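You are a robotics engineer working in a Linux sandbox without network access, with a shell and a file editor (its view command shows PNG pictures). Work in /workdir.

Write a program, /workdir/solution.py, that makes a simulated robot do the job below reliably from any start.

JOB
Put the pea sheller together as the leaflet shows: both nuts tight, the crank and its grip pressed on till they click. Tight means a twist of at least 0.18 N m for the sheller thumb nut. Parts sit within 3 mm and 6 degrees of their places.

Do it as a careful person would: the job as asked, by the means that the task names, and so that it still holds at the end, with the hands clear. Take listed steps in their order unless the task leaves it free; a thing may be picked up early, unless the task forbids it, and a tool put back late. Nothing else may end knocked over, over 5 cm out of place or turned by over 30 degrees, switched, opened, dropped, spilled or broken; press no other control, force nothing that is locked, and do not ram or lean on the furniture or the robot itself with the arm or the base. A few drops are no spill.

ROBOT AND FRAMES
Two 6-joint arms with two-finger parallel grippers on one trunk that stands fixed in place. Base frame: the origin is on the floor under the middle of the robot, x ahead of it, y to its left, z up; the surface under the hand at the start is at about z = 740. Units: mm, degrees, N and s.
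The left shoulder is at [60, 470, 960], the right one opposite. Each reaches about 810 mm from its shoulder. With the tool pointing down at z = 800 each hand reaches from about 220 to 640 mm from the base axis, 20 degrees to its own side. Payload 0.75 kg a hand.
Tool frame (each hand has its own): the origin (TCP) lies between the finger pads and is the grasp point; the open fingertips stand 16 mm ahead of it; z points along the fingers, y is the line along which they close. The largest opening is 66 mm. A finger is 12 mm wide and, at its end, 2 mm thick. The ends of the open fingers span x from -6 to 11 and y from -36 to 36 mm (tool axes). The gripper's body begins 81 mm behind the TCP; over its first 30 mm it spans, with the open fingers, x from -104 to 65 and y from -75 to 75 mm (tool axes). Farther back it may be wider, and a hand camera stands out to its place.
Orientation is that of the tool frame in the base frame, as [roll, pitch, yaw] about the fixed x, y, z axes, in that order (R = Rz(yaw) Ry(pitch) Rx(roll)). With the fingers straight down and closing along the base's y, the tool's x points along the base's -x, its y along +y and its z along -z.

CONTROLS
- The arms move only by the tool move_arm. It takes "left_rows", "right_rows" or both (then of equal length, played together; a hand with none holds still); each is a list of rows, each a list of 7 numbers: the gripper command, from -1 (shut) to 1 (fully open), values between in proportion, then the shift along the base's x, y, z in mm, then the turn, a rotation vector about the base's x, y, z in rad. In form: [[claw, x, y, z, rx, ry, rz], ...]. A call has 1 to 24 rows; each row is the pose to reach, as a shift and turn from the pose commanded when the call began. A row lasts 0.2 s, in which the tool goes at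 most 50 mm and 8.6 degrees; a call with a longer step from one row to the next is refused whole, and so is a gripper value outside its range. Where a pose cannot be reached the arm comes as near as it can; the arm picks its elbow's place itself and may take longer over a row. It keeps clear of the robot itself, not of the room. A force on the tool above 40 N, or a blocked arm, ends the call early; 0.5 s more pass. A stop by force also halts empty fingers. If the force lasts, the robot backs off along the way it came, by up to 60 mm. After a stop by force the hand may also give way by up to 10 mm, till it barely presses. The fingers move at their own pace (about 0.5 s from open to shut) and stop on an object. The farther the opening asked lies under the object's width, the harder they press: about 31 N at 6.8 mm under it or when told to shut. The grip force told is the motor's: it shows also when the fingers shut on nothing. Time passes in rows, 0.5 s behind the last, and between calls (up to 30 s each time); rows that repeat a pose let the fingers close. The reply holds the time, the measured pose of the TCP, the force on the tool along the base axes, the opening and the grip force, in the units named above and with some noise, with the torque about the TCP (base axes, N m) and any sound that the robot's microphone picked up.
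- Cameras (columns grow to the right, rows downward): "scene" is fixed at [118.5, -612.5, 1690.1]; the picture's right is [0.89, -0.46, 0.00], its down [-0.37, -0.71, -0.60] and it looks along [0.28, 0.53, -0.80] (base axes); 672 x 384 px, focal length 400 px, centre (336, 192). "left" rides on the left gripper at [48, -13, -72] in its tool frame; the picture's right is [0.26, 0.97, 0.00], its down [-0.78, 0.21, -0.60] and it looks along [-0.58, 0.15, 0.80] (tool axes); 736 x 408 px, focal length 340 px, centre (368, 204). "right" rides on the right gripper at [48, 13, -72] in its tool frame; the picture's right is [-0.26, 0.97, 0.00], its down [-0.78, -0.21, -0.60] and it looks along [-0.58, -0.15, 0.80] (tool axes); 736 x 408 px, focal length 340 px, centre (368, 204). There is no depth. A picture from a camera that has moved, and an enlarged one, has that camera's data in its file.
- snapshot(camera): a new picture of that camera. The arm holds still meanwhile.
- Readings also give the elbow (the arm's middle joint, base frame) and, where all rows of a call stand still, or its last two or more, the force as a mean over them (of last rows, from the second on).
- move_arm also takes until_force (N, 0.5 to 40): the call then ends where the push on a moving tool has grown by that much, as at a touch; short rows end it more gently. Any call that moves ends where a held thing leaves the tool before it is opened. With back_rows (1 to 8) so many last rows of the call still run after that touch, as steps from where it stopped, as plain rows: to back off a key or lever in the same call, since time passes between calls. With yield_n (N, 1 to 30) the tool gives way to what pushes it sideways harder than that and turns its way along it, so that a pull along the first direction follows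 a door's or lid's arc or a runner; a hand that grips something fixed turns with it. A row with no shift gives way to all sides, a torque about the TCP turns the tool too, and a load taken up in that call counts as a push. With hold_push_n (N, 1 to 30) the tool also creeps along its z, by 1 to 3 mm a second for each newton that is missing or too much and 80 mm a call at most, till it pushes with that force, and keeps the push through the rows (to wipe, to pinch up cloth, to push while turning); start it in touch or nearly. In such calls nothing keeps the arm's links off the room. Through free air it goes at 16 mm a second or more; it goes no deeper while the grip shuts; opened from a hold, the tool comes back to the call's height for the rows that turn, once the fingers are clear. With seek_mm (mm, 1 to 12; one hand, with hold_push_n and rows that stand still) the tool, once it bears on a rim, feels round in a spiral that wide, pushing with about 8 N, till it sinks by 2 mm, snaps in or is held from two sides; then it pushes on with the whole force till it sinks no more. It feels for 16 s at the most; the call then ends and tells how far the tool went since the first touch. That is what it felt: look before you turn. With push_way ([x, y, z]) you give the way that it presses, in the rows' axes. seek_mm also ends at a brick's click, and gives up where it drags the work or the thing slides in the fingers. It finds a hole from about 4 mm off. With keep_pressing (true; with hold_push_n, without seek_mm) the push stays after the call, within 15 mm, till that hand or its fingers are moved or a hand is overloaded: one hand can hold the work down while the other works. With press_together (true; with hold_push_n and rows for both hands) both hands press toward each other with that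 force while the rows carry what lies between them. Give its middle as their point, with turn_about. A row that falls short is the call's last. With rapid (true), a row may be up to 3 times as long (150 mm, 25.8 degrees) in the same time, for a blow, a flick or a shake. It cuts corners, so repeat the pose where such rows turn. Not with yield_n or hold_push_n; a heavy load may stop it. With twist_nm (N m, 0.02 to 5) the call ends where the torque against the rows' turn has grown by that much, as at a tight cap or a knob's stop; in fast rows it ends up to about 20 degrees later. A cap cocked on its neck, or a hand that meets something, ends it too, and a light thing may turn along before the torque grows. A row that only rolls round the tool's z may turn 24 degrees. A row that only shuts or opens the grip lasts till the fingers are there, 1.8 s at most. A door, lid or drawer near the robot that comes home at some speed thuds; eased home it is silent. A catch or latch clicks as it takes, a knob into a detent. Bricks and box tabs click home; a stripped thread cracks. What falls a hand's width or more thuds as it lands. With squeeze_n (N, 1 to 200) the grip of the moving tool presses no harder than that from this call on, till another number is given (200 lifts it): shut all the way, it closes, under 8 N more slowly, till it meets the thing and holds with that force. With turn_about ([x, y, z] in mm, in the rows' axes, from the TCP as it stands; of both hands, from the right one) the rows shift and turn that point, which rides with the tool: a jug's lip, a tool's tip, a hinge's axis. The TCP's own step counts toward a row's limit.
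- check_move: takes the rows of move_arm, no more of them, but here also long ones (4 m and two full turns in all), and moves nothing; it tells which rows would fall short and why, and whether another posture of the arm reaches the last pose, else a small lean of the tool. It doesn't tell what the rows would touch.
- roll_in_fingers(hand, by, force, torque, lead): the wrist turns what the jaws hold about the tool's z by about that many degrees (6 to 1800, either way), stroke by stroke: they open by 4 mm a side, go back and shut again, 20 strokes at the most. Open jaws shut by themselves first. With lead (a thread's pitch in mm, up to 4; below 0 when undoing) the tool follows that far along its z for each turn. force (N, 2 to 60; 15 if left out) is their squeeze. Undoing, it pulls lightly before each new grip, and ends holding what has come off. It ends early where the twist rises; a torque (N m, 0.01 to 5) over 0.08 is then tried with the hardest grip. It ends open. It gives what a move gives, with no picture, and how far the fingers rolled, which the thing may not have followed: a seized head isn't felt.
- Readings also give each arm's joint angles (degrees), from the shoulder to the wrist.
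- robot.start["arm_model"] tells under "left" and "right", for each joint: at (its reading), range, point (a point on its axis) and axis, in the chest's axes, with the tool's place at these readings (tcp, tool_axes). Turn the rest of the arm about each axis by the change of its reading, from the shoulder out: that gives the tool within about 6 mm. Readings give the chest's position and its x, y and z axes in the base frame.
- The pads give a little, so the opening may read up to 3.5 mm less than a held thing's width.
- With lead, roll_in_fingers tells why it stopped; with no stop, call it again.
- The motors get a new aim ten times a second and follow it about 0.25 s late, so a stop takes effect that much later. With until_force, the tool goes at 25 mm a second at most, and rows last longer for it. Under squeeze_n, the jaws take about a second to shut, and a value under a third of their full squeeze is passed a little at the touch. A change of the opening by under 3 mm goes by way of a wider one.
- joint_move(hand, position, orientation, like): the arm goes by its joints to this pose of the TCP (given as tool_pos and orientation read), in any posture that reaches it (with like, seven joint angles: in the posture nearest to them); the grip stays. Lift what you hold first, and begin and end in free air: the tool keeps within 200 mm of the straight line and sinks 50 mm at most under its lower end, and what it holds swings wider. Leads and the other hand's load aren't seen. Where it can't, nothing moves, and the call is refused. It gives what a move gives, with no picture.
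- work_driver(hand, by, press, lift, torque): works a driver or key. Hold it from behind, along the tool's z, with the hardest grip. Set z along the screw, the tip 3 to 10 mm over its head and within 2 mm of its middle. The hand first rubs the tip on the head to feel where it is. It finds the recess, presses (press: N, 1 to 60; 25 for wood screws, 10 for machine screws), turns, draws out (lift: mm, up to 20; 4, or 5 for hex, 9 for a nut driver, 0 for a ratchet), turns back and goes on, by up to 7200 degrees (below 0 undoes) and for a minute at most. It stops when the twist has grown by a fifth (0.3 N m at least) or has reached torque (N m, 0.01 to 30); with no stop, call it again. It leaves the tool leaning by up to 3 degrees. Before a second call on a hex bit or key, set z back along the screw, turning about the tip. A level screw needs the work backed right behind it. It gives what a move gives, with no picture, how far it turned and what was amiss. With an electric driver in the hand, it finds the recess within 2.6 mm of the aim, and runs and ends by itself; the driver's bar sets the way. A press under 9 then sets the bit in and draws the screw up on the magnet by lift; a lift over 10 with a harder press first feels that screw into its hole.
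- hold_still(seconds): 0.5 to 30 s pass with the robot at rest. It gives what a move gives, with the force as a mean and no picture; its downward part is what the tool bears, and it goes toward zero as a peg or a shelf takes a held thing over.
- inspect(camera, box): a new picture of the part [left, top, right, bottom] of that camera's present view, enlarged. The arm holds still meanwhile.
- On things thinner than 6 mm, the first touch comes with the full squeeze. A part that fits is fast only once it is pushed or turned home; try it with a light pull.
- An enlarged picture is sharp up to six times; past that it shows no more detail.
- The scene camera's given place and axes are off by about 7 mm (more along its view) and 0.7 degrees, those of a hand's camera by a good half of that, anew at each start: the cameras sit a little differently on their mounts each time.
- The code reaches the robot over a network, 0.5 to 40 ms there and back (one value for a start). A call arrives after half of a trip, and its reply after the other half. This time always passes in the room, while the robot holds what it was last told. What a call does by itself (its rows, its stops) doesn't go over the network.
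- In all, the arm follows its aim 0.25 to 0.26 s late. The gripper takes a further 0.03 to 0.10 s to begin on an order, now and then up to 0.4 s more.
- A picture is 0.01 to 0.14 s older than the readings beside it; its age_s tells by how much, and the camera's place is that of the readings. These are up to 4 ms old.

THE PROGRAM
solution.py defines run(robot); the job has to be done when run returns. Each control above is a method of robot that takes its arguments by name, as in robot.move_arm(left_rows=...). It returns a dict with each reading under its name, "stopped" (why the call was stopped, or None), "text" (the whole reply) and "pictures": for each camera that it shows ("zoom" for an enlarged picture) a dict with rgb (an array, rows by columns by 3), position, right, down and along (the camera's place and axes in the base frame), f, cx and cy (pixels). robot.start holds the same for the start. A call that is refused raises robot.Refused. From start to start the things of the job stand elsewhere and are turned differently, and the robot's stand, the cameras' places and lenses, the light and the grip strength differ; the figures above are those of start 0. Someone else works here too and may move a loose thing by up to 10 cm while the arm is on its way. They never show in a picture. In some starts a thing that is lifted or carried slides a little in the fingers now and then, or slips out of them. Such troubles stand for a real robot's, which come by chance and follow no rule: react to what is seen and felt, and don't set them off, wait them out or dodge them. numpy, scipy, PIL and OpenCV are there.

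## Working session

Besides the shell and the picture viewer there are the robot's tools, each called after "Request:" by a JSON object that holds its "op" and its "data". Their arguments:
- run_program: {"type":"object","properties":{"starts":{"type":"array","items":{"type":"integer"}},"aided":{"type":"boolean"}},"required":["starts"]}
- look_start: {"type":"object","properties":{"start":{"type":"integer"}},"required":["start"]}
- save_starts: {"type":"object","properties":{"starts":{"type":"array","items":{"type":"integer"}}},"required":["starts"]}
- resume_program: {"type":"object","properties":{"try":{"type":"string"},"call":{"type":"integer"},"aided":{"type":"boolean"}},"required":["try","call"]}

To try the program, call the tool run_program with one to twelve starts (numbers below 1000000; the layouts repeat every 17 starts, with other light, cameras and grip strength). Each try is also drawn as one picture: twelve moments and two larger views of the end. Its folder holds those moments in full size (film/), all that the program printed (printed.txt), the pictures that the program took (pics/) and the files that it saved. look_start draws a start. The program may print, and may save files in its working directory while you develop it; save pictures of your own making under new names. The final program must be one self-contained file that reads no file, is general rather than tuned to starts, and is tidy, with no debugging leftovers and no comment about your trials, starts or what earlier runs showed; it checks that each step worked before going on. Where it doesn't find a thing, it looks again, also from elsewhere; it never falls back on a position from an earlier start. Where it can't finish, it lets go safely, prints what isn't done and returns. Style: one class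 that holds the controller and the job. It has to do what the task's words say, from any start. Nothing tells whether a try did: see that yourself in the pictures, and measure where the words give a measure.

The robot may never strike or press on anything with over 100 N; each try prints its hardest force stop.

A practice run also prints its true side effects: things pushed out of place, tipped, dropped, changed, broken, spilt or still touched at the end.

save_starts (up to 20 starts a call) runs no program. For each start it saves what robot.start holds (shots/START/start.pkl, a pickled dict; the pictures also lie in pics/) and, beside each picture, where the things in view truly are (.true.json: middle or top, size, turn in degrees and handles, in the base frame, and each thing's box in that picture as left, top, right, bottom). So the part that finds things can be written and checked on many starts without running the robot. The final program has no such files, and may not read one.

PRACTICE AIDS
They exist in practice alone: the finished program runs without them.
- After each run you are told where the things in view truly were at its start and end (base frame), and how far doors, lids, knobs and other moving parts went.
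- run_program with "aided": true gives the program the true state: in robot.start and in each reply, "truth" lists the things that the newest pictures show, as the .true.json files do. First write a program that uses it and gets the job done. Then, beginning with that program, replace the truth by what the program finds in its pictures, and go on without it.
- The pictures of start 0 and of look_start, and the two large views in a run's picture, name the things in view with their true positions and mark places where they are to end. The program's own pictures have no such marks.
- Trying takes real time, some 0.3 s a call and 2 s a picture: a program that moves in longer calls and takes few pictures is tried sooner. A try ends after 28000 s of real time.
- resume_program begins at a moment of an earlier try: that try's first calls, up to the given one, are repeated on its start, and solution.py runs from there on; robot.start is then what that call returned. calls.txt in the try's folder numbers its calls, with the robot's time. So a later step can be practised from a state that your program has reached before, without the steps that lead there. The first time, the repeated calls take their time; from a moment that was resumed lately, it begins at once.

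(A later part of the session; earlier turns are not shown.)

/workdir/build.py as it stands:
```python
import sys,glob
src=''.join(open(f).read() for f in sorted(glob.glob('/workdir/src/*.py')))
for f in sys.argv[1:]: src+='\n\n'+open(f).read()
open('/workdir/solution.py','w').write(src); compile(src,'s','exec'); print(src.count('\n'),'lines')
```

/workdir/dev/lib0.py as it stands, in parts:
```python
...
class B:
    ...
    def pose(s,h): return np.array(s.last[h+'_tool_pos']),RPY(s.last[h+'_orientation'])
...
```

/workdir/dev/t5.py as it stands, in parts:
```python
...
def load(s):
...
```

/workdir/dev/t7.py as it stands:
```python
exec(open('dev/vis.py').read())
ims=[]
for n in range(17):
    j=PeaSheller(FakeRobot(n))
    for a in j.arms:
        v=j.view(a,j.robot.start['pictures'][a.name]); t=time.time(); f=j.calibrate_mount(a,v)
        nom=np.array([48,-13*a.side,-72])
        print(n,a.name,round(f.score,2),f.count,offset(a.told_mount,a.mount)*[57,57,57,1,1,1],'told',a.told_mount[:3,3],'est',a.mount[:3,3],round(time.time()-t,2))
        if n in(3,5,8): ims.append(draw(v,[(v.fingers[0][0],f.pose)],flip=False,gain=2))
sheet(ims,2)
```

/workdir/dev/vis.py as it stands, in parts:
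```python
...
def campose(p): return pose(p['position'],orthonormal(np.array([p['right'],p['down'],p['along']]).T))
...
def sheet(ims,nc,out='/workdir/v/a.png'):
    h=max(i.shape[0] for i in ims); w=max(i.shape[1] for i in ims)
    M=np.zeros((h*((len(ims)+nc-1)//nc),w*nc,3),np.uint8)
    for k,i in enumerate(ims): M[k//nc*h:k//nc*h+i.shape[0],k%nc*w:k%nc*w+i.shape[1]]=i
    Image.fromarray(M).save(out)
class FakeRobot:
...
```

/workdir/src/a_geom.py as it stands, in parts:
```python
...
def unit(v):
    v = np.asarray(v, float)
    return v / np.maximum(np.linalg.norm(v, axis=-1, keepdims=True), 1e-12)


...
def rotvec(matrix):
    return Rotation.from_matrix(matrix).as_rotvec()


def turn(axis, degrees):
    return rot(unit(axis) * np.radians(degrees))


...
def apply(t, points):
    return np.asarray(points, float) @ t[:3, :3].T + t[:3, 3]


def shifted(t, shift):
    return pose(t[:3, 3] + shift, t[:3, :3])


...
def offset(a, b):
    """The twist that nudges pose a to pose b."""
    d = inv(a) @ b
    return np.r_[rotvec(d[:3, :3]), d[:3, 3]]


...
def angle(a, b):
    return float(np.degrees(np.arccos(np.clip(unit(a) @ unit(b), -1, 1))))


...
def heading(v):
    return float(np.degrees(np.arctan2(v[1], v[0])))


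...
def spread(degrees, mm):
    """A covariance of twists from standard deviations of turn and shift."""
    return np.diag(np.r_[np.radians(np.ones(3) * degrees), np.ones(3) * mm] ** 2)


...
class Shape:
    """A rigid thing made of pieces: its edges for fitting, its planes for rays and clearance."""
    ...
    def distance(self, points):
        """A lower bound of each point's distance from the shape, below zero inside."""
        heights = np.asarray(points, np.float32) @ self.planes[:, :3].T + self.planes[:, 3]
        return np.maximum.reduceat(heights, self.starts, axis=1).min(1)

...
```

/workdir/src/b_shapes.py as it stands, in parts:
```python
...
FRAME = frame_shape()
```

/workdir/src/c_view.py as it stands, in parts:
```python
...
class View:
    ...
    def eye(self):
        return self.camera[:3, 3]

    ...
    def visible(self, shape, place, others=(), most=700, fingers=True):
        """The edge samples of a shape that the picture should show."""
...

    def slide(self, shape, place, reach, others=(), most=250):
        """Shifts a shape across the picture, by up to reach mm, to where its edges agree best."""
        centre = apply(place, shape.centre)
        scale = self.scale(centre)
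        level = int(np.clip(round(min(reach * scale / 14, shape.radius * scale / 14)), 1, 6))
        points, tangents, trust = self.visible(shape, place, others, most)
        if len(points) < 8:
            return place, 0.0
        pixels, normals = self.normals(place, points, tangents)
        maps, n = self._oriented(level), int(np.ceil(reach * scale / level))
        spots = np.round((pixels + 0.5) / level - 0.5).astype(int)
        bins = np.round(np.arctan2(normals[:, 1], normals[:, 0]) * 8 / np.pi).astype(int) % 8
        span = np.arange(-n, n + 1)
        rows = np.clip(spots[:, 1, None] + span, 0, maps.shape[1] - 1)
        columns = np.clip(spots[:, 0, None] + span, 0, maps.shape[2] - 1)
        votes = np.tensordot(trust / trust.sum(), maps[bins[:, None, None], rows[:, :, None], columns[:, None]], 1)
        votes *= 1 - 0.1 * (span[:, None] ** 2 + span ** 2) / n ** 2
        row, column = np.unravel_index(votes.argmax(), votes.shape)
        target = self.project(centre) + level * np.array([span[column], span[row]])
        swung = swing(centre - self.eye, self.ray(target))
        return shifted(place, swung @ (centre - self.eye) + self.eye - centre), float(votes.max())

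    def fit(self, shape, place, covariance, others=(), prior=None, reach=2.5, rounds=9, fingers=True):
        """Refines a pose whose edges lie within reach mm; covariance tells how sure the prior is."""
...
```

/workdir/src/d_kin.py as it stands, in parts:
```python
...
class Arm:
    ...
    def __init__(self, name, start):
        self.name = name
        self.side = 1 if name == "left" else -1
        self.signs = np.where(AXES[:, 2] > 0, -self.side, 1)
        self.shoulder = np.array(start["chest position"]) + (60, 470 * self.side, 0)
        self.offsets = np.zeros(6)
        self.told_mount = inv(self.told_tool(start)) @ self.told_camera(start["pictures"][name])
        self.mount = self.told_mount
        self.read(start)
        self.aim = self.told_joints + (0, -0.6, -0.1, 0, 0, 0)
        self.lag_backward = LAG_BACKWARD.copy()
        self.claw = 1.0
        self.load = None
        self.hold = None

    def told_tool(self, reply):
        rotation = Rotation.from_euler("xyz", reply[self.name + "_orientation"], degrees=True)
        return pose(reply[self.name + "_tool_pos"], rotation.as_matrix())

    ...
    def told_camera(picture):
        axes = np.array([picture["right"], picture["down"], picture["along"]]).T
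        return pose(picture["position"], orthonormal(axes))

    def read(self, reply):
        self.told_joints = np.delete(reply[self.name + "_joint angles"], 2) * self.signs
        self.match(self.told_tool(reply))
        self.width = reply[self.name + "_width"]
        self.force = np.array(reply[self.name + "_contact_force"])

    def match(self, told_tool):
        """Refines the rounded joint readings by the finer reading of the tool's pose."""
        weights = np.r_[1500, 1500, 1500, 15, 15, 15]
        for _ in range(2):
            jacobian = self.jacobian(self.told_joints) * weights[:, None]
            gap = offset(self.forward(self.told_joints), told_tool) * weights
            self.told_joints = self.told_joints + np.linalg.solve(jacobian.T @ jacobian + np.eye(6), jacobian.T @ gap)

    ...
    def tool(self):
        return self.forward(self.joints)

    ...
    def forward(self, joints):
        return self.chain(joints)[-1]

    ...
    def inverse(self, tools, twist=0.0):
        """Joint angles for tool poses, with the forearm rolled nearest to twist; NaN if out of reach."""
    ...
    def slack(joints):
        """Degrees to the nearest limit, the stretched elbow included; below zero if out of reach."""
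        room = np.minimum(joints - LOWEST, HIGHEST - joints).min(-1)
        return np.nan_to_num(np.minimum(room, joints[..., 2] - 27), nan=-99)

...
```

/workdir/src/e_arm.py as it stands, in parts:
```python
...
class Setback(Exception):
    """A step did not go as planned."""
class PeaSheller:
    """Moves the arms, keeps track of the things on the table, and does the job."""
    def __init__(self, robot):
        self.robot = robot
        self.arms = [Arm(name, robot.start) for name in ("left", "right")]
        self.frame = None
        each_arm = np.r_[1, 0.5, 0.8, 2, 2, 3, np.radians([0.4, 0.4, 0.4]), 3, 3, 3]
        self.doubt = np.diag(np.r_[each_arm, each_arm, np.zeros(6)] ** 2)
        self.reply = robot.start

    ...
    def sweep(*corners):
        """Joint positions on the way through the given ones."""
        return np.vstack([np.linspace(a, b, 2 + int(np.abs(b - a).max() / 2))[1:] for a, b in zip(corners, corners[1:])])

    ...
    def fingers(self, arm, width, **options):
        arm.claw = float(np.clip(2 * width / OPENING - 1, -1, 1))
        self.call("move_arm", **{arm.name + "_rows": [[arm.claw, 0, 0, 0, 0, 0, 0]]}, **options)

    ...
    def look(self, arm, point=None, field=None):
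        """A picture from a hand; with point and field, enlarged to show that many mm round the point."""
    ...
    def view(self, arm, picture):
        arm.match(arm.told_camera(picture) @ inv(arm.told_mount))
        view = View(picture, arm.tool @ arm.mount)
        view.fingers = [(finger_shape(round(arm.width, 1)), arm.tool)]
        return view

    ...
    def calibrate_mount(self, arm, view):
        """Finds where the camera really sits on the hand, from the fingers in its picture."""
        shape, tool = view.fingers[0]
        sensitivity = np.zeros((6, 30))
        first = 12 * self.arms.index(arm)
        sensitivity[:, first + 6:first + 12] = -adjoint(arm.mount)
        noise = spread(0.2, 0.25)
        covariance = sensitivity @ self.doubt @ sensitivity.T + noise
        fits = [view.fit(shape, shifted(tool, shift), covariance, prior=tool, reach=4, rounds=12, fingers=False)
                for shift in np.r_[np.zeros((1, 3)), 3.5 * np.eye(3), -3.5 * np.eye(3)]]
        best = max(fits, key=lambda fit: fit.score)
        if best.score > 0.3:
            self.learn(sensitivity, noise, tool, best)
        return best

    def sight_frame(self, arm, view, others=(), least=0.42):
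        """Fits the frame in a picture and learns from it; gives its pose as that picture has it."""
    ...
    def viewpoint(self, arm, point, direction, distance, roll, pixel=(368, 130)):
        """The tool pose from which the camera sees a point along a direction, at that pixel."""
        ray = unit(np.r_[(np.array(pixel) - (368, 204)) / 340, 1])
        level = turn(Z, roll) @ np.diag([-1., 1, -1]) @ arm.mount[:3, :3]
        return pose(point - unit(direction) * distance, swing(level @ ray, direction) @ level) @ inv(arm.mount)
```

```bash
cd /workdir && cat > dev/t8.py <<'E'
exec(open('dev/vis.py').read())
for s in (12,29):
  data=pickle.load(open(f'runs/008_start{s}/cal.pkl','rb'))
  if isinstance(data,tuple): data=data[0]
  j=PeaSheller(FakeRobot(12))
  for a in j.arms:
    h=a.name; a.shoulder=np.array([60,470*a.side,960.]); E=[];A=[];B=[];B2=[];O=[];O2=[]
    for d in data:
      if d['h']!=h: continue
      L=d['last']; rd=a.told_tool(L); F=a.forward(np.delete(L[h+'_joint angles'],2)*a.signs); C=campose(d['pic'])
      E.append(np.r_[rd[:3,3]-F[:3,3],np.degrees(rotvec(rd[:3,:3]@F[:3,:3].T))])
      A.append(np.c_[rd[:3,:3],np.eye(3)]); B.append(C[:3,3]-rd[:3,3]); B2.append(C[:3,3]-F[:3,3]); O.append(np.degrees(rotvec(rd[:3,:3].T@C[:3,:3]))); O2.append(np.degrees(rotvec(F[:3,:3].T@C[:3,:3])))
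    print(s,h,'read-FK',np.mean(E,0),np.std(E,0))
    for b in (B,B2):
      x=np.linalg.lstsq(np.vstack(A),np.ravel(b),rcond=None)[0]; print('    mount,bias',x,'res',(np.vstack(A)@x-np.ravel(b)).reshape(-1,3).std(0))
    print('    rot sd',np.std(O,0),np.std(O2,0))
E
python3 dev/t8.py
```

```text
12 left read-FK [ 0.    0.01  0.03 -0.03  0.    0.04] [0.21 0.26 0.3  0.05 0.05 0.05]
    mount,bias [ 48.28 -12.78 -72.29  -0.78   1.3   -0.53] res [0.14 0.13 0.14]
    mount,bias [ 48.37 -12.82 -72.36  -0.7    1.26  -0.55] res [0.2  0.27 0.23]
    rot sd [0.05 0.04 0.03] [0.04 0.07 0.06]
12 right read-FK [-0.01  0.01  0.02  0.01  0.02 -0.03] [0.26 0.25 0.39 0.06 0.04 0.05]
    mount,bias [ 48.32  12.75 -72.57  -0.26  -0.22   0.82] res [0.16 0.18 0.14]
    mount,bias [ 48.26  12.85 -72.77  -0.2   -0.23   0.64] res [0.24 0.22 0.36]
    rot sd [0.05 0.03 0.03] [0.08 0.07 0.04]
29 left read-FK [ 0.11 -0.07 -0.02 -0.03 -0.01  0.04] [0.24 0.23 0.35 0.05 0.06 0.05]
    mount,bias [ 48.32 -12.82 -72.26   1.18  -1.21  -0.57] res [0.15 0.15 0.12]
    mount,bias [ 48.17 -12.87 -72.28   1.24  -1.18  -0.63] res [0.3  0.18 0.34]
    rot sd [0.04 0.07 0.04] [0.06 0.08 0.05]
29 right read-FK [ 0.09 -0.01  0.28  0.05 -0.02 -0.05] [0.27 0.23 0.3  0.05 0.04 0.05]
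    mount,bias [ 48.28  12.81 -72.41   0.27   0.35   1.16] res [0.14 0.11 0.11]
    mount,bias [ 48.07  12.85 -72.35   0.27   0.22   1.44] res [0.18 0.21 0.27]
    rot sd [0.08 0.06 0.04] [0.08 0.06 0.06]
```

```bash
cd /workdir && python3 - <<'E'
import re
s=open('src/d_kin.py').read()
s=s.replace('''        self.told_mount = inv(self.told_tool(start)) @ self.told_camera(start["pictures"][name])
''','''        tool, camera = self.told_tool(start), self.told_camera(start["pictures"][name])
        self.told_mount = pose((48.3, -12.8 * self.side, -72.4), tool[:3, :3].T @ camera[:3, :3])
        self.told_bias = camera[:3, 3] - (tool @ self.told_mount)[:3, 3]
''')
open('src/d_kin.py','w').write(s)
s=open('src/e_arm.py').read()
s=s.replace("arm.match(arm.told_camera(picture) @ inv(arm.told_mount))","arm.match(shifted(arm.told_camera(picture), -arm.told_bias) @ inv(arm.told_mount))")
s=s.replace("3, 3, 3]","3, 3, 5]")
s=s.replace('''        fits = [view.fit(shape, shifted(tool, shift), covariance, prior=tool, reach=4, rounds=12, fingers=False)
                for shift in np.r_[np.zeros((1, 3)), 3.5 * np.eye(3), -3.5 * np.eye(3)]]
''','''        guesses = [view.slide(shape, shifted(tool, depth * view.camera[:3, 2]), 10, fingers=False)[0]
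                   for depth in range(-15, 16, 3)]
        fits = [view.fit(shape, guess, covariance, prior=tool, reach=3, rounds=12, fingers=False) for guess in guesses]
''')
open('src/e_arm.py','w').write(s)
s=open('src/c_view.py').read()
s=s.replace("def slide(self, shape, place, reach, others=(), most=250):","def slide(self, shape, place, reach, others=(), most=250, fingers=True):").replace("self.visible(shape, place, others, most)\n        if len(points) < 8","self.visible(shape, place, others, most, fingers)\n        if len(points) < 8")
open('src/c_view.py','w').write(s)
E
python3 dev/t7.py | awk '{print $1,$2,$3,$5,$6,$7,$8,$9,$10,$11}' | paste - -
```

```text
0 left 0.67 [ 0.07 0.18 -0.47 -0.16 -2.56 -3.01]	0 right 0.73 [-0.14 0. 0.25 -1.64 -1.1 -3.06] told
1 left 0.72 [-0.38 -0.33 -0.16 -0.94 2.47 -0.21] told	1 right 0.7 [ 0.15 -0.32 0.28 0.77 -3.37 2.56]
2 left 0.74 [ 0. 0.01 0.03 -2.74 -1.35 1.3	2 right 0.73 [-0.05 -0.1 0.25 -1.94 -1.15 -2.35] told
3 left 0.73 [ -0.27 -0.01 -0.12 1.12 0.42 -10.44]	3 right 0.69 [ 0.04 -0.13 -0.09 -4.16 -0.82 -5.23]
4 left 0.68 [-0.16 0.35 -0.22 4.61 1.84 2.08] told	4 right 0.67 [ 0.11 -0.18 0.13 -0.73 -2.12 -5.82]
5 left 0.71 [-0.32 0.03 -0.05 -1.69 -1.76 1.38] told	5 right 0.67 [-0.04 -0.2 0.25 3.33 -0.95 4.66] told
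6 left 0.71 [ 0.14 0.18 -0.2 0.78 -2.02 -4.61]	6 right 0.7 [-0.14 0.1 0.41 0.86 -1.76 11.05] told
7 left 0.68 [ 0.05 -0.01 -0.18 -2.76 0.94 2.27]	7 right 0.68 [-0.19 -0.2 0.02 4.35 2.3 2.1 ]
8 left 0.66 [-0.21 0.24 -0.21 4.95 -0.55 2.06] told	8 right 0.7 [-0.25 -0.4 0.01 -3.27 -1.51 -0.68] told
9 left 0.72 [ 0.19 0.12 -0.31 -2.42 -3.79 -5.54]	9 right 0.72 [ 0.06 -0.32 0.15 1.28 -0.78 -7.07]
10 left 0.7 [-0.07 0.25 -0.52 1.22 -0.38 -0.12] told	10 right 0.75 [-0.12 -0.1 0.04 0.65 0.22 -3.52] told
11 left 0.7 [-0. -0.26 0.17 0.21 -1.47 8.2 ]	11 right 0.73 [-0.1 0. 0.3 5.55 -1.79 4.81] told
12 left 0.7 [-0.01 0.11 -0.57 0.7 -2.43 -0.38] told	12 right 0.72 [-0.03 -0.26 -0.22 -2.87 1.53 -0.41] told
13 left 0.74 [-0.04 0.15 -0.39 -1.66 1.41 -0.71] told	13 right 0.69 [-0.06 -0.02 0.21 1.94 -7.39 0.47] told
14 left 0.69 [ 0.04 0. -0.12 -2.08 3.52 4.94]	14 right 0.74 [ 0.14 0.03 -0.07 -0.43 0.46 1.5
15 left 0.69 [ 0.13 0.25 -0.38 -0.95 -1.78 -10.07]	15 right 0.72 [-0.13 -0.23 -0.08 -5.01 -1.07 -9.9 ]
16 left 0.7 [-0.1 0.11 -0.11 -2.14 -1.75 0.19] told	16 right 0.74 [-0.03 0.15 0.27 2.96 -0.28 5.83] told
```

```bash
cd /workdir && python3 - <<'E'
import json,glob,collections
names=collections.defaultdict(list)
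for n in range(17):
    seen={}
    for f in glob.glob(f'shots/{n}/pics/*.true.json'):
        d=json.load(open(f)); d=d if isinstance(d,list) else d.get('things',d)
        for t in d:
            if any(k in t['name'] for k in ('board','leaf','cloth','towel','stand','rag','crank')): seen[t['name']]=t
    for k,t in seen.items(): names[k].append((n,{a:b for a,b in t.items() if a not in('name','box')}))
for k,v in names.items():
    print(k)
    for x in v[:17]: print('   ',x)
E
grep -h -i -E "board|leaf|cloth" runs/00[5-8]*/printed.txt | head
```

```text
sheller crank
    (2, {'centre': [575.0, -410.0, 763.0], 'size': [74.0, 24.0, 28.0], 'yaw': 18.0, 'tilt': 0, 'foot_top_z': [749.0, 777.0]})
    (4, {'centre': [434.0, -302.0, 763.0], 'size': [74.0, 24.0, 28.0], 'yaw': -41.0, 'tilt': 0, 'foot_top_z': [749.0, 777.0]})
    (12, {'centre': [442.0, -103.0, 754.0], 'size': [74.0, 24.0, 28.0], 'yaw': -137.0, 'tilt': 0, 'foot_top_z': [740.0, 768.0]})
black crank grip
    (12, {'centre': [329.0, 10.0, 760.0], 'size': [22.0, 22.0, 40.0], 'yaw': 53.0, 'tilt': 0, 'foot_top_z': [740.0, 780.0]})
```

```bash
cd /workdir && cat >> src/b_shapes.py <<'E'

def hand_balls(width):
    """Points with radii that cover a gripper, in the tool's axes."""
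    balls = []
    for back in (0, 3, 6.5, 10, 14, 18, 23, 28, 33, 39, 46, 54, 63, 74, 86):
        radius = max(0.0, (back - 25) * 0.08)
        rear, front = max(-0.5 - 0.35 * back, -26), min(9.8 + 0.27 * back, 29)
        inner, outer = (width / 2 + min(slope * back, most) for slope, most in ((0.09, 6), (0.41, 27)))
        for x in np.linspace(rear + radius, front - radius, 4 if back < 12 else 6):
            for y in np.linspace(inner + radius, outer + 0.3 - radius, 1 + (back > 1) + (back > 25)):
                balls += [(x, side * y, 15.5 - back, radius) for side in (-1, 1)]
    balls += [(x, y, -96, 15) for x in (-12, 12) for y in range(-64, 65, 16)]
    balls += [(x, y, z, 18) for x in (-45, -68, -90) for y in (-12, 12) for z in (-104, -128)]
    balls += [(x, 0, z, radius) for x, z, radius in ((56, -76, 24), (40, -100, 20), (0, -135, 42), (0, -190, 45))]
    return np.array(balls)


class Thing:
    """Something on the table, where it is believed to be."""

    def __init__(self, name, shape, place=None):
        self.name, self.shape, self.pose = name, shape, place

E
cat > src/f_plan.py <<'E'

    # ------------------------------------------------------------ keeping clear

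    @property
    def table(self):
        return 740.0 if self.frame is None else self.frame[2, 3]

    def bodies(self, without=()):
        """Shape and pose of everything that stands in the way."""
        carried = [arm.load for arm in self.arms]
        known = [(thing.shape, thing.pose) for thing in self.things
                 if thing.pose is not None and thing not in without and thing not in carried]
        return known + ([] if self.frame is None or FRAME in without else [(FRAME, self.frame)])

    @staticmethod
    def arm_balls(arm, joints, width):
        """Centres and radii of balls that cover an arm in each of several postures."""
        chain = arm.chain(joints)
        balls = hand_balls(width)
        tool, elbow, wrist = chain[-1], chain[1][:, None, :3, 3], chain[3][:, None, :3, 3]
        centres = balls[:, :3] @ np.swapaxes(tool[:, :3, :3], 1, 2) + tool[:, None, :3, 3]
        forearm = elbow + np.linspace(0, 0.85, 6)[:, None] * (wrist - elbow)
        return np.concatenate([centres, forearm], 1), np.r_[balls[:, 3], np.full(6, 45)]

    def room(self, centres, radii, bodies, enough=30.0):
        """The least distance from each set of balls to the table and the bodies."""
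        least = np.minimum((centres[..., 2] - radii).min(1) - self.table, enough)
        for shape, place in bodies:
            local = ((centres - place[:3, 3]) @ place[:3, :3])
            outside = np.linalg.norm(np.maximum(np.abs(local - shape.centre) - (shape.high - shape.centre), 0), axis=2)
            rows, columns = np.nonzero(outside - radii < least[:, None])
            for part in np.array_split(np.arange(len(rows)), 1 + len(rows) // 20000) if len(rows) else ():
                r, c = rows[part], columns[part]
                np.minimum.at(least, r, np.maximum(shape.distance(local[r, c]), outside[r, c]) - radii[c])
        return least

    def clearance(self, arm, joints, width=None, without=(), load=True, enough=30.0):
        """How far the arm, with what it carries, stays from everything else in each posture."""
        joints = np.atleast_2d(joints)
        centres, radii = self.arm_balls(arm, joints, arm.width if width is None else width)
        if load and arm.load is not None:
            points = apply(arm.hold, arm.load.shape.points[::1 + len(arm.load.shape.points) // 200])
            tools = arm.forward(joints)
            centres = np.concatenate([centres, points @ np.swapaxes(tools[:, :3, :3], 1, 2) + tools[:, None, :3, 3]], 1)
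            radii = np.r_[radii, np.zeros(len(points))]
        least = self.room(centres, radii, self.bodies(without), enough)
        other = self.other(arm)
        theirs, their_radii = self.arm_balls(other, other.joints[None], other.width)
        ours, big = (radii > 3) | (np.arange(len(radii)) % 12 == 0), (their_radii > 3) | (np.arange(len(their_radii)) % 12 == 0)
        gaps = np.linalg.norm(centres[:, ours, None] - theirs[0, big], axis=3) - radii[ours, None] - their_radii[big]
        return np.minimum(least, gaps.min((1, 2)) - 15)

    def other(self, arm):
        return self.arms[arm is self.arms[0]]

    def raised(self, arm, joints, height):
        """The posture with the tool lifted to a height, drawn in toward the shoulder where need be."""
        tool = arm.forward(joints)
        if tool[2, 3] >= height:
            return joints
        inward = unit((arm.shoulder - tool[:3, 3]) * (1, 1, 0))
        for back in range(0, 200, 20):
            lifted = arm.inverse(shifted(tool, Z * (height - tool[2, 3]) + back * inward), joints[3])
            if arm.slack(lifted) > -2 and np.abs(lifted - joints).max() < 80:
                return lifted
        return joints - (0, (height - tool[2, 3]) / 8, 0, 0, 0, 0)

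    def route(self, arm, goal, wanted=18.0):
        """Joint positions on a clear way to a posture, lifting the hand as far as that needs."""
        start, best = arm.joints, (-np.inf, None)
        ends = self.clearance(arm, [start, goal])
        ways = [[start, self.raised(arm, start, self.table + h), self.raised(arm, goal, self.table + h), goal]
                for h in (0, 70, 120, 170, 220, 280, 350)]
        random = np.random.default_rng(0)
        for k in range(40):
            corners = ways[k] if k < len(ways) else list(ways[random.integers(2, len(ways))])
            if k >= len(ways):
                middle = (corners[1] + corners[2]) / 2 + random.normal(size=6) * (15, 15, 15, 20, 20, 20) - (0, 10, 0, 0, 0, 0)
                corners.insert(2, np.clip(middle, LOWEST + (0, 0, 20, 0, 0, 0), HIGHEST))
            path = self.sweep(*corners)
            tips = arm.forward(path)[:, :3, 3]
            needed = np.min([np.full(len(path), wanted),
                             *(end - 1.5 + 0.12 * np.linalg.norm(tips - tip, axis=1)
                               for end, tip in zip(ends, tips[[0, -1]]))], axis=0)
            spare = (self.clearance(arm, path, enough=wanted + 1) - needed).min()
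            if spare >= 0:
                return path
            best = max(best, (spare, path), key=lambda pair: pair[0])
        if best[0] < -wanted / 2:
            raise Setback("no clear way for the arm")
        return best[1]

    def travel(self, arm, goal, pace=1.0):
        if not self.follow(arm, self.route(arm, goal), pace):
            raise Setback("the arm was stopped: " + self.reply["stopped"])

    def park(self, arm):
        """Takes an arm out of the way, over its own side of the table."""
        tool = pose((300, 430 * arm.side, self.table + 290), np.diag([-1., 1, -1]))
        self.travel(arm, arm.inverse(tool))

    def lookout(self, arm, point, distance, slant=25.0, azimuth=None, without=()):
        """A reachable, clear posture in which the camera sees a point from about that distance."""
        rays = [turn(Z, a) @ turn(Y, -s) @ -Z for s in (10, 25, 40, 55) for a in range(0, 360, 30)]
        options = [(ray, roll) for ray in rays for roll in range(0, 360, 30)]
        tools = np.array([self.viewpoint(arm, point, ray, distance, roll) for ray, roll in options])
        joints = arm.inverse(tools)
        costs = np.abs(joints - arm.joints) @ (0.3, 0.3, 0.2, 0.2, 0.2, 0.15) + 20 * (np.abs(joints[:, 4]) < 15)
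        for k, (ray, _) in enumerate(options):
            wish = abs(angle(ray, -Z) - slant) if azimuth is None else angle(ray, turn(Z, azimuth) @ turn(Y, -slant) @ -Z)
            costs[k] += 3 * wish
        order = [k for k in np.argsort(costs) if arm.slack(joints[k]) > 3]
        for k in order[:150]:
            if self.clearance(arm, joints[k])[0] > 25:
                return joints[k]
        return None
E
sed -i 's/        self.frame = None\n        each/XX/' src/e_arm.py && python3 - <<'E'
s=open('/workdir/src/e_arm.py').read()
s=s.replace("        self.frame = None\n        each","        self.frame = None\n        self.things = []\n        each")
open('/workdir/src/e_arm.py','w').write(s)
E
cat > dev/dbg.py <<'E'
import pickle, time, traceback
np.set_printoptions(precision=2,suppress=True,linewidth=200)
OUT=open('o.txt','w')
def log(*a): print(*a,file=OUT,flush=True)
DEG=np.array([57.3,57.3,57.3,1,1,1])
def light(v): return dict(pic=dict(rgb=v.rgb,f=v.f,cx=v.middle[0]+.5,cy=v.middle[1]+.5),camera=v.camera,tool=v.fingers[0][1])
MOVES=[]
_follow=PeaSheller.follow
def follow(self,arm,path,pace=1.0,free=True,**o):
    q0=arm.joints; a0=arm.aim.copy(); r=_follow(self,arm,path,pace,free,**o); path=np.atleast_2d(path)
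    MOVES.append(dict(h=arm.name,q0=q0,a0=a0,path=path,q1=arm.joints,a1=arm.aim.copy(),off=arm.offsets,free=free,load=arm.load.name if arm.load else None,force=arm.force,t=self.reply['t'],sent=self.sent))
    return r
PeaSheller.follow=follow
_play=PeaSheller.play
def play(self,arm,aims,pace=1.0,**o):
    self.sent=aims[-1]; return _play(self,arm,aims,pace,**o)
PeaSheller.play=play
def dump(name,x): pickle.dump(x,open(name+'.pkl','wb'))
E
cat > dev/e2.py <<'E'
def run(robot):
    j=PeaSheller(robot); L,R=j.arms; shots={}
    for a in j.arms: log(j.calibrate_mount(a,j.view(a,robot.start['pictures'][a.name])).score)
    j.frame=pose((465,137,740),turn(Z,-75)); j.doubt[24:,24:]=spread([.05,.05,3],[5,5,.3])
    j.things.append(Thing('leaflet',Shape(box((700,900),(-300,500),(740,1070)),50),pose()))
    j.things.append(Thing('stuff',Shape(box((250,900),(-700,700),(740,790)),50),pose()))
    try:
        j.park(R)
        for a in (L,R):
            for az,sl,d in ((-30,40,300),(-100,35,260),(30,30,260),(170,15,280),(-60,45,230)):
                q=j.lookout(a,apply(j.frame,(0,0,60)),d,sl,az*a.side)
                if q is None: log('none'); continue
                j.travel(a,q); v=j.look(a); f=j.sight_frame(a,v); shots.setdefault('frame',[]).append(light(v))
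                log(a.name,round(f.score,2),a.offsets,offset(a.told_mount,a.mount)*DEG,j.frame[:3,3],heading(j.frame[:3,0]),'err',a.joints-q)
            j.park(a)
        log(np.sqrt(np.diag(j.doubt)))
        for a,name,p,d,fld in ((L,'fork',(317,511,773),150,75),(L,'nut',(447,487,757),150,45),(L,'spring',(372,399,758),150,40),(L,'block',(382,330,761),150,55),(L,'cream',(500,440,766),190,130),(L,'green',(565,428,766),190,140),
                           (R,'guide',(495,-130,763),170,110),(R,'white',(307,-169,764),170,100),(R,'bridge',(480,-308,761),180,130),(R,'crank',(330,-365,754),160,90),(R,'grip',(390,-25,765),190,80)):
            if name=='guide': j.park(L)
            for az,sl in ((0,55),(70,55),(-70,55),(180,10)):
                q=j.lookout(a,np.array(p,float),d,sl,az)
                if q is None: log('none',name); continue
                j.travel(a,q); shots.setdefault(name,[]).append(light(j.look(a,np.array(p,float),fld)))
    except Exception: log(traceback.format_exc())
    dump('shots',shots); dump('moves',MOVES); dump('state',dict(arms=[a.__dict__ for a in j.arms],doubt=j.doubt,frame=j.frame))
E
python3 build.py dev/dbg.py dev/e2.py
```

```text
905 lines
```

Request:
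{"op": "run_program", "data": {"starts": [1]}}

```text
start 1: the program ran to its end; ended at 181 s after 91 calls; force stops 0; side effects: none; picture: runs/011_start1/film.png
truly, at the start (base frame, mm): sheller frame middle [465.0, 137.0, 822.0], turned -75.0 degrees; bronze bearing fork middle [317.0, 511.0, 773.0], turned 15.0 degrees; black pressure block middle [495.0, 296.0, 761.0], turned 162.0 degrees; roller spring middle [288.0, 637.0, 749.0], turned -60.0 degrees; tin pod guide middle [495.0, -130.0, 763.0], turned -90.0 degrees; bronze bearing fork middle [275.0, 527.0, 764.0], turned 174.0 degrees; black pressure block middle [382.0, 330.0, 761.0], turned -171.0 degrees; roller spring middle [372.0, 399.0, 758.0], turned 140.0 degrees; tin pod guide middle [565.0, -130.0, 763.0], turned -90.0 degrees; white pea catcher middle [307.0, -169.0, 764.0], turned 80.0 degrees; yellow hull catcher middle [304.0, -62.0, 764.0], turned 172.0 degrees; green drive roller middle [565.0, 428.0, 766.0], turned -160.0 degrees; cream top roller middle [500.0, 440.0, 766.0], turned 129.0 degrees; blue bridge plate middle [480.0, -308.0, 761.0], turned 153.0 degrees; sheller thumb nut middle [447.0, 487.0, 757.0], turned -25.0 degrees; sheller thumb nut middle [689.0, 390.0, 748.0], turned -142.0 degrees
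truly, at the end (base frame, mm): sheller frame middle [465.0, 137.0, 822.0], turned -75.0 degrees; bronze bearing fork middle [317.0, 511.0, 773.0], turned 15.0 degrees; black pressure block middle [495.0, 296.0, 761.0], turned 162.0 degrees; roller spring middle [288.0, 637.0, 749.0], turned -60.0 degrees; tin pod guide middle [495.0, -130.0, 763.0], turned -90.0 degrees; bronze bearing fork middle [275.0, 527.0, 764.0], turned 174.0 degrees; black pressure block middle [382.0, 330.0, 761.0], turned -171.0 degrees; roller spring middle [372.0, 399.0, 758.0], turned 140.0 degrees; tin pod guide middle [565.0, -130.0, 763.0], turned -90.0 degrees; white pea catcher middle [307.0, -169.0, 764.0], turned 80.0 degrees; yellow hull catcher middle [304.0, -62.0, 764.0], turned 172.0 degrees; green drive roller middle [565.0, 428.0, 766.0], turned -160.0 degrees; cream top roller middle [500.0, 440.0, 766.0], turned 129.0 degrees; blue bridge plate middle [480.0, -308.0, 761.0], turned 153.0 degrees; sheller thumb nut middle [447.0, 487.0, 757.0], turned -25.0 degrees; sheller thumb nut middle [689.0, 390.0, 748.0], turned -142.0 degrees
```

```bash
cd /workdir && cat runs/011_start1/o.txt && python3 - <<'E'
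exec(open('dev/vis.py').read())
M=pickle.load(open('runs/011_start1/moves.pkl','rb'))
E=np.array([m['q1']-m['path'][-1] for m in M]); print(E.mean(0),E.std(0)); print(E[:,1])
S=pickle.load(open('runs/011_start1/shots.pkl','rb'))
sheet([cv2.resize(d['pic']['rgb'][::-1,::-1],None,fx=.33,fy=.33,interpolation=cv2.INTER_AREA) for k in S for d in S[k]],6)
E
```

```text
0.7230897533401143
0.7012531554147612
left 0.6 [ 0.88  0.14  0.13 -2.63  1.06 -2.12] [-0.35 -0.38 -0.18 -0.85  2.53 -0.22] [461.63 136.19 740.  ] -73.8326918468245 err [ 1.15 -0.08 -0.28 -3.08  1.45 -1.38]
left 0.64 [ 0.93 -0.03  0.16 -2.78  1.46 -1.49] [-0.6  -0.4  -0.21 -0.86  2.21 -0.13] [460.48 136.48 740.02] -74.32594189694143 err [-0.08  0.13 -0.31 -0.26  0.38  0.61]
left 0.52 [ 1.05 -0.26  0.4  -2.86  1.51 -1.07] [-0.58 -0.47 -0.26 -0.9   2.2   0.01] [459.03 137.4  740.06] -74.57819186416381 err [ 0.07 -0.15  0.21 -0.62  0.71  0.31]
left 0.57 [ 1.06 -0.2   0.3  -2.88  1.52 -1.01] [-0.54 -0.45 -0.26 -0.97  2.25  0.09] [459.4  137.01 740.07] -74.57629357942344 err [-0.22 -0.07  0.14  0.38 -0.08  0.72]
left 0.64 [ 1.04 -0.15  0.19 -2.94  1.57 -1.  ] [-0.47 -0.49 -0.27 -0.88  2.36  0.06] [459.4  136.5  740.07] -74.56911706628746 err [ 0.15  0.03 -0.31  0.11  0.17 -0.35]
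right 0.54 [-0.88 -0.11  0.27  2.18  1.4  -1.02] [ 0.2  -0.26  0.3   0.66 -3.29  2.53] [460.4  137.82 740.08] -74.42052775464535 err [-0.83  0.07  0.08  2.53  1.57 -1.24]
right 0.51 [-0.82 -0.08  0.13  2.09  1.62 -0.73] [ 0.24 -0.29  0.29  0.69 -3.2   2.52] [459.9  137.35 740.09] -74.56813006868896 err [ 0.2  -0.01 -0.15 -0.71 -0.33  1.52]
right 0.57 [-0.81 -0.04  0.05  2.15  1.57 -0.75] [ 0.21 -0.38  0.25  0.82 -3.19  2.61] [460.25 137.89 740.11] -74.54585887230745 err [-0.1   0.34  0.01  0.92  0.11 -1.29]
right 0.58 [-0.81 -0.02  0.    2.16  1.56 -0.75] [ 0.22 -0.4   0.24  0.86 -3.16  2.66] [460.38 138.08 740.13] -74.54012120644067 err [-0.01  1.34 -1.34  0.21  0.55 -0.07]
right 0.59 [-0.8  -0.   -0.    2.18  1.56 -0.76] [ 0.19 -0.4   0.26  0.96 -3.16  2.7 ] [460.4  138.12 740.14] -74.53890724433082 err [-0.06  1.62 -3.57  0.91  2.68 -0.68]
[0.09 0.16 0.23 0.09 0.13 0.27 0.   0.   0.   0.32 0.27 0.29 0.07 0.17 0.26 0.08 0.1  0.27 0.   0.   0.   0.34 0.27 0.31 0.   0.   0.   0.78 0.82 0.29]
none nut
none nut
none nut
none nut
none spring
none spring
none spring
none spring
none block
none block
none block
none block
[-0.03  0.03 -0.14  0.09  0.1  -0.09] [0.26 0.5  0.69 0.81 0.6  0.9 ]
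[-1.43 -0.26  0.23 -0.04 -0.51 -0.15 -0.35  0.12 -0.09  0.14  1.22  1.46 -0.72 -0.39 -0.05 -0.12  0.09 -0.13  0.31 -0.27  0.5   0.39 -0.18 -0.05  0.23 -0.23 -0.56  0.89
 -0.19  0.16 -0.61 -0.24  0.01  0.49  0.08  0.04  0.09  0.28 -0.5   0.02  0.08 -0.4   0.35  0.92  0.59  0.2 ]
```

View /workdir/v/a.png

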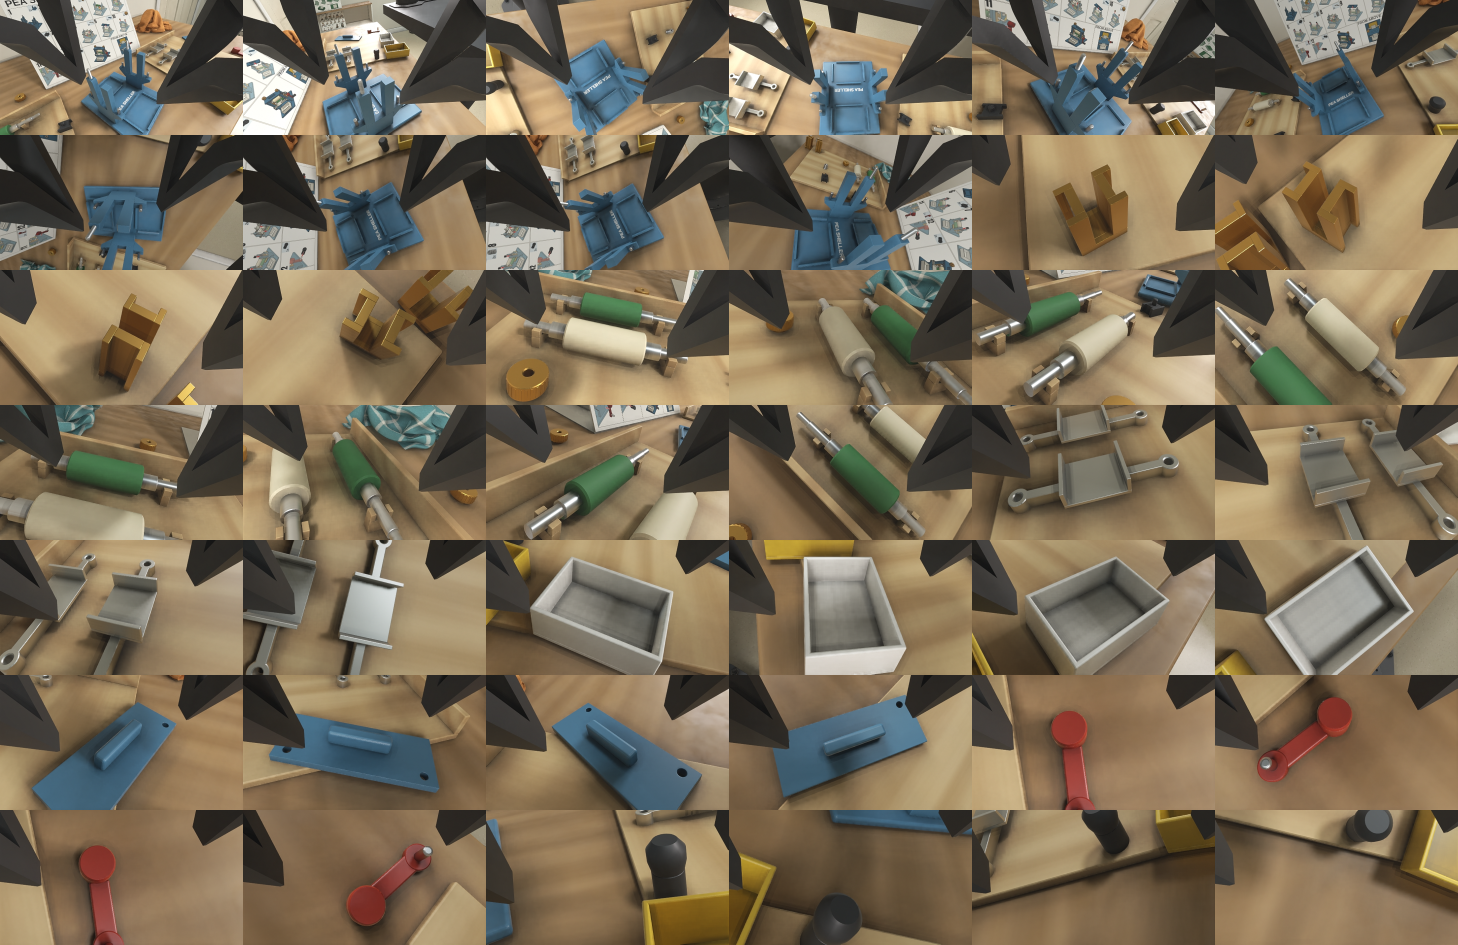

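```bash
cd /workdir && python3 - <<'E'
exec(open('dev/vis.py').read())
M=pickle.load(open('runs/011_start1/moves.pkl','rb'))
for m in M:
    p=m['path']; d=p[-1]-(p[-3] if len(p)>2 else m['q0'])
    print(m['h'][0],p[-1].round(0),'d',d.round(1),'err',m['q1']-p[-1],'lag',m['sent']-(m['q1']-m['off']))
E
```

```text
r [  9. -22. 118.   0.  84.   9.] d [-2.  -1.6  1.6 -0.  -0.1 -2. ] err [-0.23 -1.43 -0.18  0.43 -0.09 -0.18] lag [ 0.08 -0.87  0.38 -0.38 -0.26 -0.02]
l [-48.   2. 107.  12.  58.   3.] d [ 0.1 -0.2  1.2  0.4 -1.6  2. ] err [ 0.2  -0.26 -0.43 -0.36  0.43  0.47] lag [-0.05 -2.04  0.63  0.71 -0.78 -0.27]
l [-25.  16.  94. -14.  59.  97.] d [ 0.4  0.3 -0.3 -0.5 -0.   2. ] err [-0.15  0.23 -0.26 -0.09 -0.13 -0.14] lag [ 0.3  -0.33 -0.64 -0.06 -0.22  0.34]
l [-64.  18.  99.  52.  55. 127.] d [-1.2  0.7  0.8  2.6 -1.  -0.2] err [-0.05 -0.04  0.15 -0.37  0.46 -0.46] lag [-0.1  -0.06  0.05  0.72 -0.81  0.26]
l [-44.  33.  55.  14.  85. 137.] d [ 0.9  0.7 -2.  -1.7  1.3  0.4] err [-0.26 -0.51  0.83  0.56 -0.57  0.53] lag [ 0.41  0.41 -1.73 -0.71  0.87 -0.33]
l [-25.  17.  99. -28.  59.  30.] d [ 0.   1.6  2.2 -0.9 -3.4  1.9] err [ 0.23 -0.15 -0.21  0.19  0.31 -0.31] lag [-0.08  0.05  0.41 -0.34 -0.66  0.51]
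l [ -9. -22. 118.   0.  84.  -9.] d [ 0.7 -1.9  0.9  1.4  1.2 -2. ] err [-0.42 -0.35 -0.03  0.12 -0.08 -0.26] lag [ 0.57 -1.69  0.23  0.23  0.38  0.06]
r [60. 36. 57.  3. 62. 48.] d [ 1.6  1.9 -2.   0.1 -0.7  1.2] err [ 0.05  0.12 -0.01  0.31  0.04 -0.25] lag [ 0.1  -0.22 -0.89  0.04 -0.39  0.45]
r [35. 44. 70. 73. 56. 51.] d [-0.7  0.3  0.4  2.  -0.2  0.1] err [ 0.13 -0.09  0.2  -0.49 -0.71  0.89] lag [-0.28 -0.01  0.    0.84  0.36 -0.69]
r [ 65.  47.  44. -17.  56. 150.] d [ 0.6  0.1 -0.2 -1.9 -0.3  2.1] err [-0.07  0.14  0.52  0.53 -0.1  -1.13] lag [ 0.22 -0.24 -0.32 -0.63 -0.25  1.23]
r [ 66.  46.  42. -17.  58. 150.] d [ 0.5 -0.7 -0.8 -0.5  1.3  0.7] err [ 0.03  1.22 -0.98 -0.06  0.32  0.05] lag [ 0.12 -2.09  0.08 -0.09 -0.02  0.15]
r [ 62.  53.  35. -16.  72. -45.] d [-0.   0.1 -0.1  0.   0.1 -2. ] err [-0.05  1.46 -3.16  0.77  2.53 -0.59] lag [-0.1  -1.56  2.26 -0.44 -2.23  0.39]
r [  9. -22. 118.   0.  84.   9.] d [-1.2 -1.7  2.   0.3  0.2  1.2] err [ 1.25 -0.72 -0.6  -0.65  0.47  1.13] lag [-1.4  -1.36  0.8   1.   -0.17 -0.93]
l [  4.  -3. 142.  10.  39.  24.] d [ 0.6  0.9  1.1  0.4 -2.   1.5] err [-0.05 -0.39  0.27  0.   -0.16 -0.4 ] lag [ 0.2   0.29 -0.07  0.35 -0.19  0.6 ]
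l [  3.   2. 137.   6.  46. -34.] d [-0.   0.2 -0.2 -0.1  0.3 -2. ] err [ 0.13 -0.05 -0.06 -0.44 -0.4   0.76] lag [-0.28 -0.05 -0.84  0.29  0.7  -0.96]
l [ 14.   3. 135.  -3.  47.  79.] d [ 0.2  0.  -0.  -0.1  0.   2. ] err [-0.07 -0.12  0.33  0.66 -0.48 -0.78] lag [ 0.22  0.02 -1.2  -0.81  0.75  0.98]
l [ -6.  -2. 144.  31.  35. 122.] d [-0.9 -0.2  0.4  1.5 -0.5  2. ] err [-0.26  0.09  0.29  0.66 -0.24 -0.99] lag [ 0.11 -1.78 -0.09 -0.31 -0.11  1.19]
l [ -2.   6. 139. -40.   5.  42.] d [ 0.   0.9  0.2 -3.8 -0.9  3.9] err [ 0.16 -0.13  0.29 -3.57 -0.3   4.14] lag [-0.01  0.03 -0.09  3.42 -0.05 -3.94]
l [ -28.   21.  114.   43.   47. -113.] d [ 0.   3.3  0.9  2.5 -3.1 -3.7] err [-0.14  0.31  0.14  0.12 -0.52 -0.53] lag [-0.01 -0.41  0.06  0.23  0.17  0.33]
l [ 20.  23. 110. -40.  54. 111.] d [ 0.   3.1  0.9 -1.8 -3.2  3.1] err [ 0.03 -0.27 -0.16  0.39  0.21 -0.48] lag [ 0.12  0.17  0.36 -0.54 -0.56  0.68]
l [-13.  23.  97.  22.  56. 128.] d [-1.1  0.  -0.4  2.   0.1  0.6] err [ 0.07  0.5  -1.11 -0.38  0.98  0.38] lag [-0.22 -0.63  0.21  0.73 -0.68 -0.18]
l [ -4.  15. 125. -16.  10.  16.] d [ 0.2 -0.2  0.5 -0.6 -0.8 -2. ] err [-0.16  0.39  0.41  0.02 -0.34 -0.16] lag [ 0.31 -2.17 -0.21 -0.17 -0.01 -0.04]
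l [ -25.   30.   97.   40.   52. -105.] d [ 0.   2.8  0.9  1.7 -2.9 -2.9] err [ 0.23 -0.18  0.06 -0.28  0.03  0.35] lag [-0.38  0.08  0.14  0.63 -0.38 -0.55]
l [ 16.  32.  95. -38.  57. 103.] d [ 0.   2.7  0.9 -1.3 -2.9  2.6] err [-0.23 -0.05  0.59 -0.16 -0.68  0.24] lag [ 0.38 -0.05 -0.39  0.01  0.33 -0.04]
l [-13.  35.  78.  20.  64. 132.] d [-1.   0.1 -0.6  2.   0.3  1. ] err [ 0.1   0.23 -0.25 -0.18  0.43 -0.  ] lag [-0.25 -0.33 -0.65  0.53 -0.13  0.2 ]
l [ -9. -22. 118.   0.  84.  -9.] d [ 0.  -0.8  0.6 -0.3  0.3 -2. ] err [-0.05 -0.23 -1.01  0.28  0.79  0.28] lag [ 0.2  -1.94  1.21 -0.43 -0.49 -0.48]
r [ 43.  31.  90. -10.  44.  46.] d [ 1.2  2.  -1.  -0.4 -1.5  1.3] err [-0.39 -0.56  0.5   0.21  0.28 -0.37] lag [ 0.54  0.46 -1.4  -0.36 -0.63  0.57]
r [ 36.  30.  93.   3.  41. -52.] d [-0.1 -0.   0.   0.3 -0.1 -2. ] err [ 0.06  0.89 -0.28  0.04 -0.22  0.15] lag [-0.21 -2.24  0.43  0.31 -0.07 -0.35]
r [ 49.  48.  58. -18.  75. 109.] d [ 0.2  0.2 -0.4 -0.3  0.4  2. ] err [-0.07 -0.19  1.38  0.33 -1.39 -0.07] lag [ 0.22  0.09 -2.28 -0.48  1.69  0.27]
r [26. 50. 55. 28. 79. 83.] d [-1.   0.1 -0.2  2.   0.2 -1.1] err [ 0.15  0.16 -0.45 -0.6   0.14  0.24] lag [-0.3  -0.26 -0.45  0.95  0.16 -0.44]
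r [ 65.  15. 118. -23.  48.  55.] d [ 1.2 -1.1  2.  -1.6 -1.  -0.9] err [-0.25 -0.61 -0.28  0.95  0.3  -0.68] lag [ 0.4  -1.63  0.48 -1.1  -0.65  0.48]
r [ 52.   5. 132.  -6.  26. -29.] d [-0.3 -0.2  0.4  0.4 -0.5 -2. ] err [-0.31 -0.24 -0.07  1.11  0.2  -1.13] lag [ 0.16 -1.39  0.27 -0.76 -0.55  0.93]
r [ 61.  29.  93. -12.  71. 100.] d [ 0.2  0.4 -0.6 -0.1  0.7  2. ] err [-0.01  0.01 -0.55  0.13  0.72 -0.65] lag [ 0.16 -0.11 -0.35 -0.28 -0.42  0.85]
r [ 32.  27. 101.  31.  69.  50.] d [-1.1 -0.1  0.3  1.6 -0.1 -1.9] err [ 0.19  0.49  0.22 -0.55 -0.45  0.34] lag [-0.34 -1.88 -0.02  0.9   0.1  -0.54]
r [ 30.  15. 115. -20.  39.  19.] d [-0.1 -0.5  0.6 -2.  -1.1 -1.2] err [-0.09  0.08 -0.46  0.91  0.97 -0.68] lag [-0.06 -1.95  0.66 -1.06 -1.32  0.48]
r [ 13.  15. 117.  15.  35. -84.] d [-0.3 -0.   0.   0.7 -0.1 -2. ] err [ 0.    0.04 -0.17  0.29 -0.05 -0.15] lag [-0.15 -1.94  0.34  0.06 -0.3  -0.05]
r [ 35.  24. 101. -21.  53. 103.] d [ 0.2  0.1 -0.2 -0.4  0.2  2. ] err [ 0.28  0.09  0.13 -0.24 -0.17  0.4 ] lag [-0.13 -0.19 -1.03  0.09  0.47 -0.2 ]
r [ 13.  21. 104.  20.  45. 123.] d [-1.  -0.2  0.2  2.  -0.4  0.9] err [-0.17  0.28 -0.07  0.06  0.04 -0.12] lag [ 0.02 -2.22  0.27  0.29 -0.39  0.32]
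r [ 17.  14. 121.   7.  59.  14.] d [ 0.1 -0.1  0.3 -0.2  0.2 -2. ] err [ 0.   -0.5  -0.07 -0.08  0.3   0.11] lag [ 0.15 -1.72  0.27 -0.07  0.   -0.31]
r [ 27.  13. 122.  -8.  58. -28.] d [ 0.5  0.   0.  -0.7 -0.  -2. ] err [-0.17  0.02  0.02  0.28 -0.37 -0.44] lag [ 0.32 -0.13  0.13 -0.43  0.06  0.24]
r [ 19.  17. 117.   5.  64.  19.] d [-0.3  0.2 -0.2  0.5  0.2  2. ] err [-0.08  0.08 -0.41  0.2   0.51 -0.51] lag [-0.07 -0.18 -0.49  0.15 -0.21  0.71]
r [  9.   1. 142.  30.  31. 107.] d [-0.2 -0.4  0.6  0.6 -0.8  2. ] err [-0.22 -0.4  -0.05 -0.32  0.36  0.36] lag [ 0.07 -1.32  0.25  0.67 -0.71 -0.16]
r [ 71.  31.  95. -40.  45.  92.] d [ 0.   2.   0.7 -1.7 -2.1  2.4] err [ 0.06  0.35  0.71  0.4  -0.22  0.  ] lag [ 0.09 -0.45 -0.51 -0.55 -0.13  0.2 ]
r [ 60.  24. 100. -25.  37. -31.] d [-0.2 -0.1  0.1  0.2 -0.1 -2. ] err [-0.5   0.92 -1.43  3.03  0.86 -2.84] lag [ 0.35 -2.24  1.63 -2.68 -1.21  2.64]
r [ 68.  51.  51. -26.  79. 152.] d [ 0.1  0.3 -0.5 -0.   0.4  2. ] err [-0.15  0.59 -1.08  0.53  0.51 -0.86] lag [ 0.3  -0.69  0.18 -0.68 -0.21  1.06]
r [41. 42. 66. 30. 69. 95.] d [-0.9 -0.3  0.6  1.9 -0.4 -1.9] err [-0.02  0.2   0.18 -0.44 -0.09  0.25] lag [-0.13 -2.44  0.02  0.79 -0.26 -0.45]
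```

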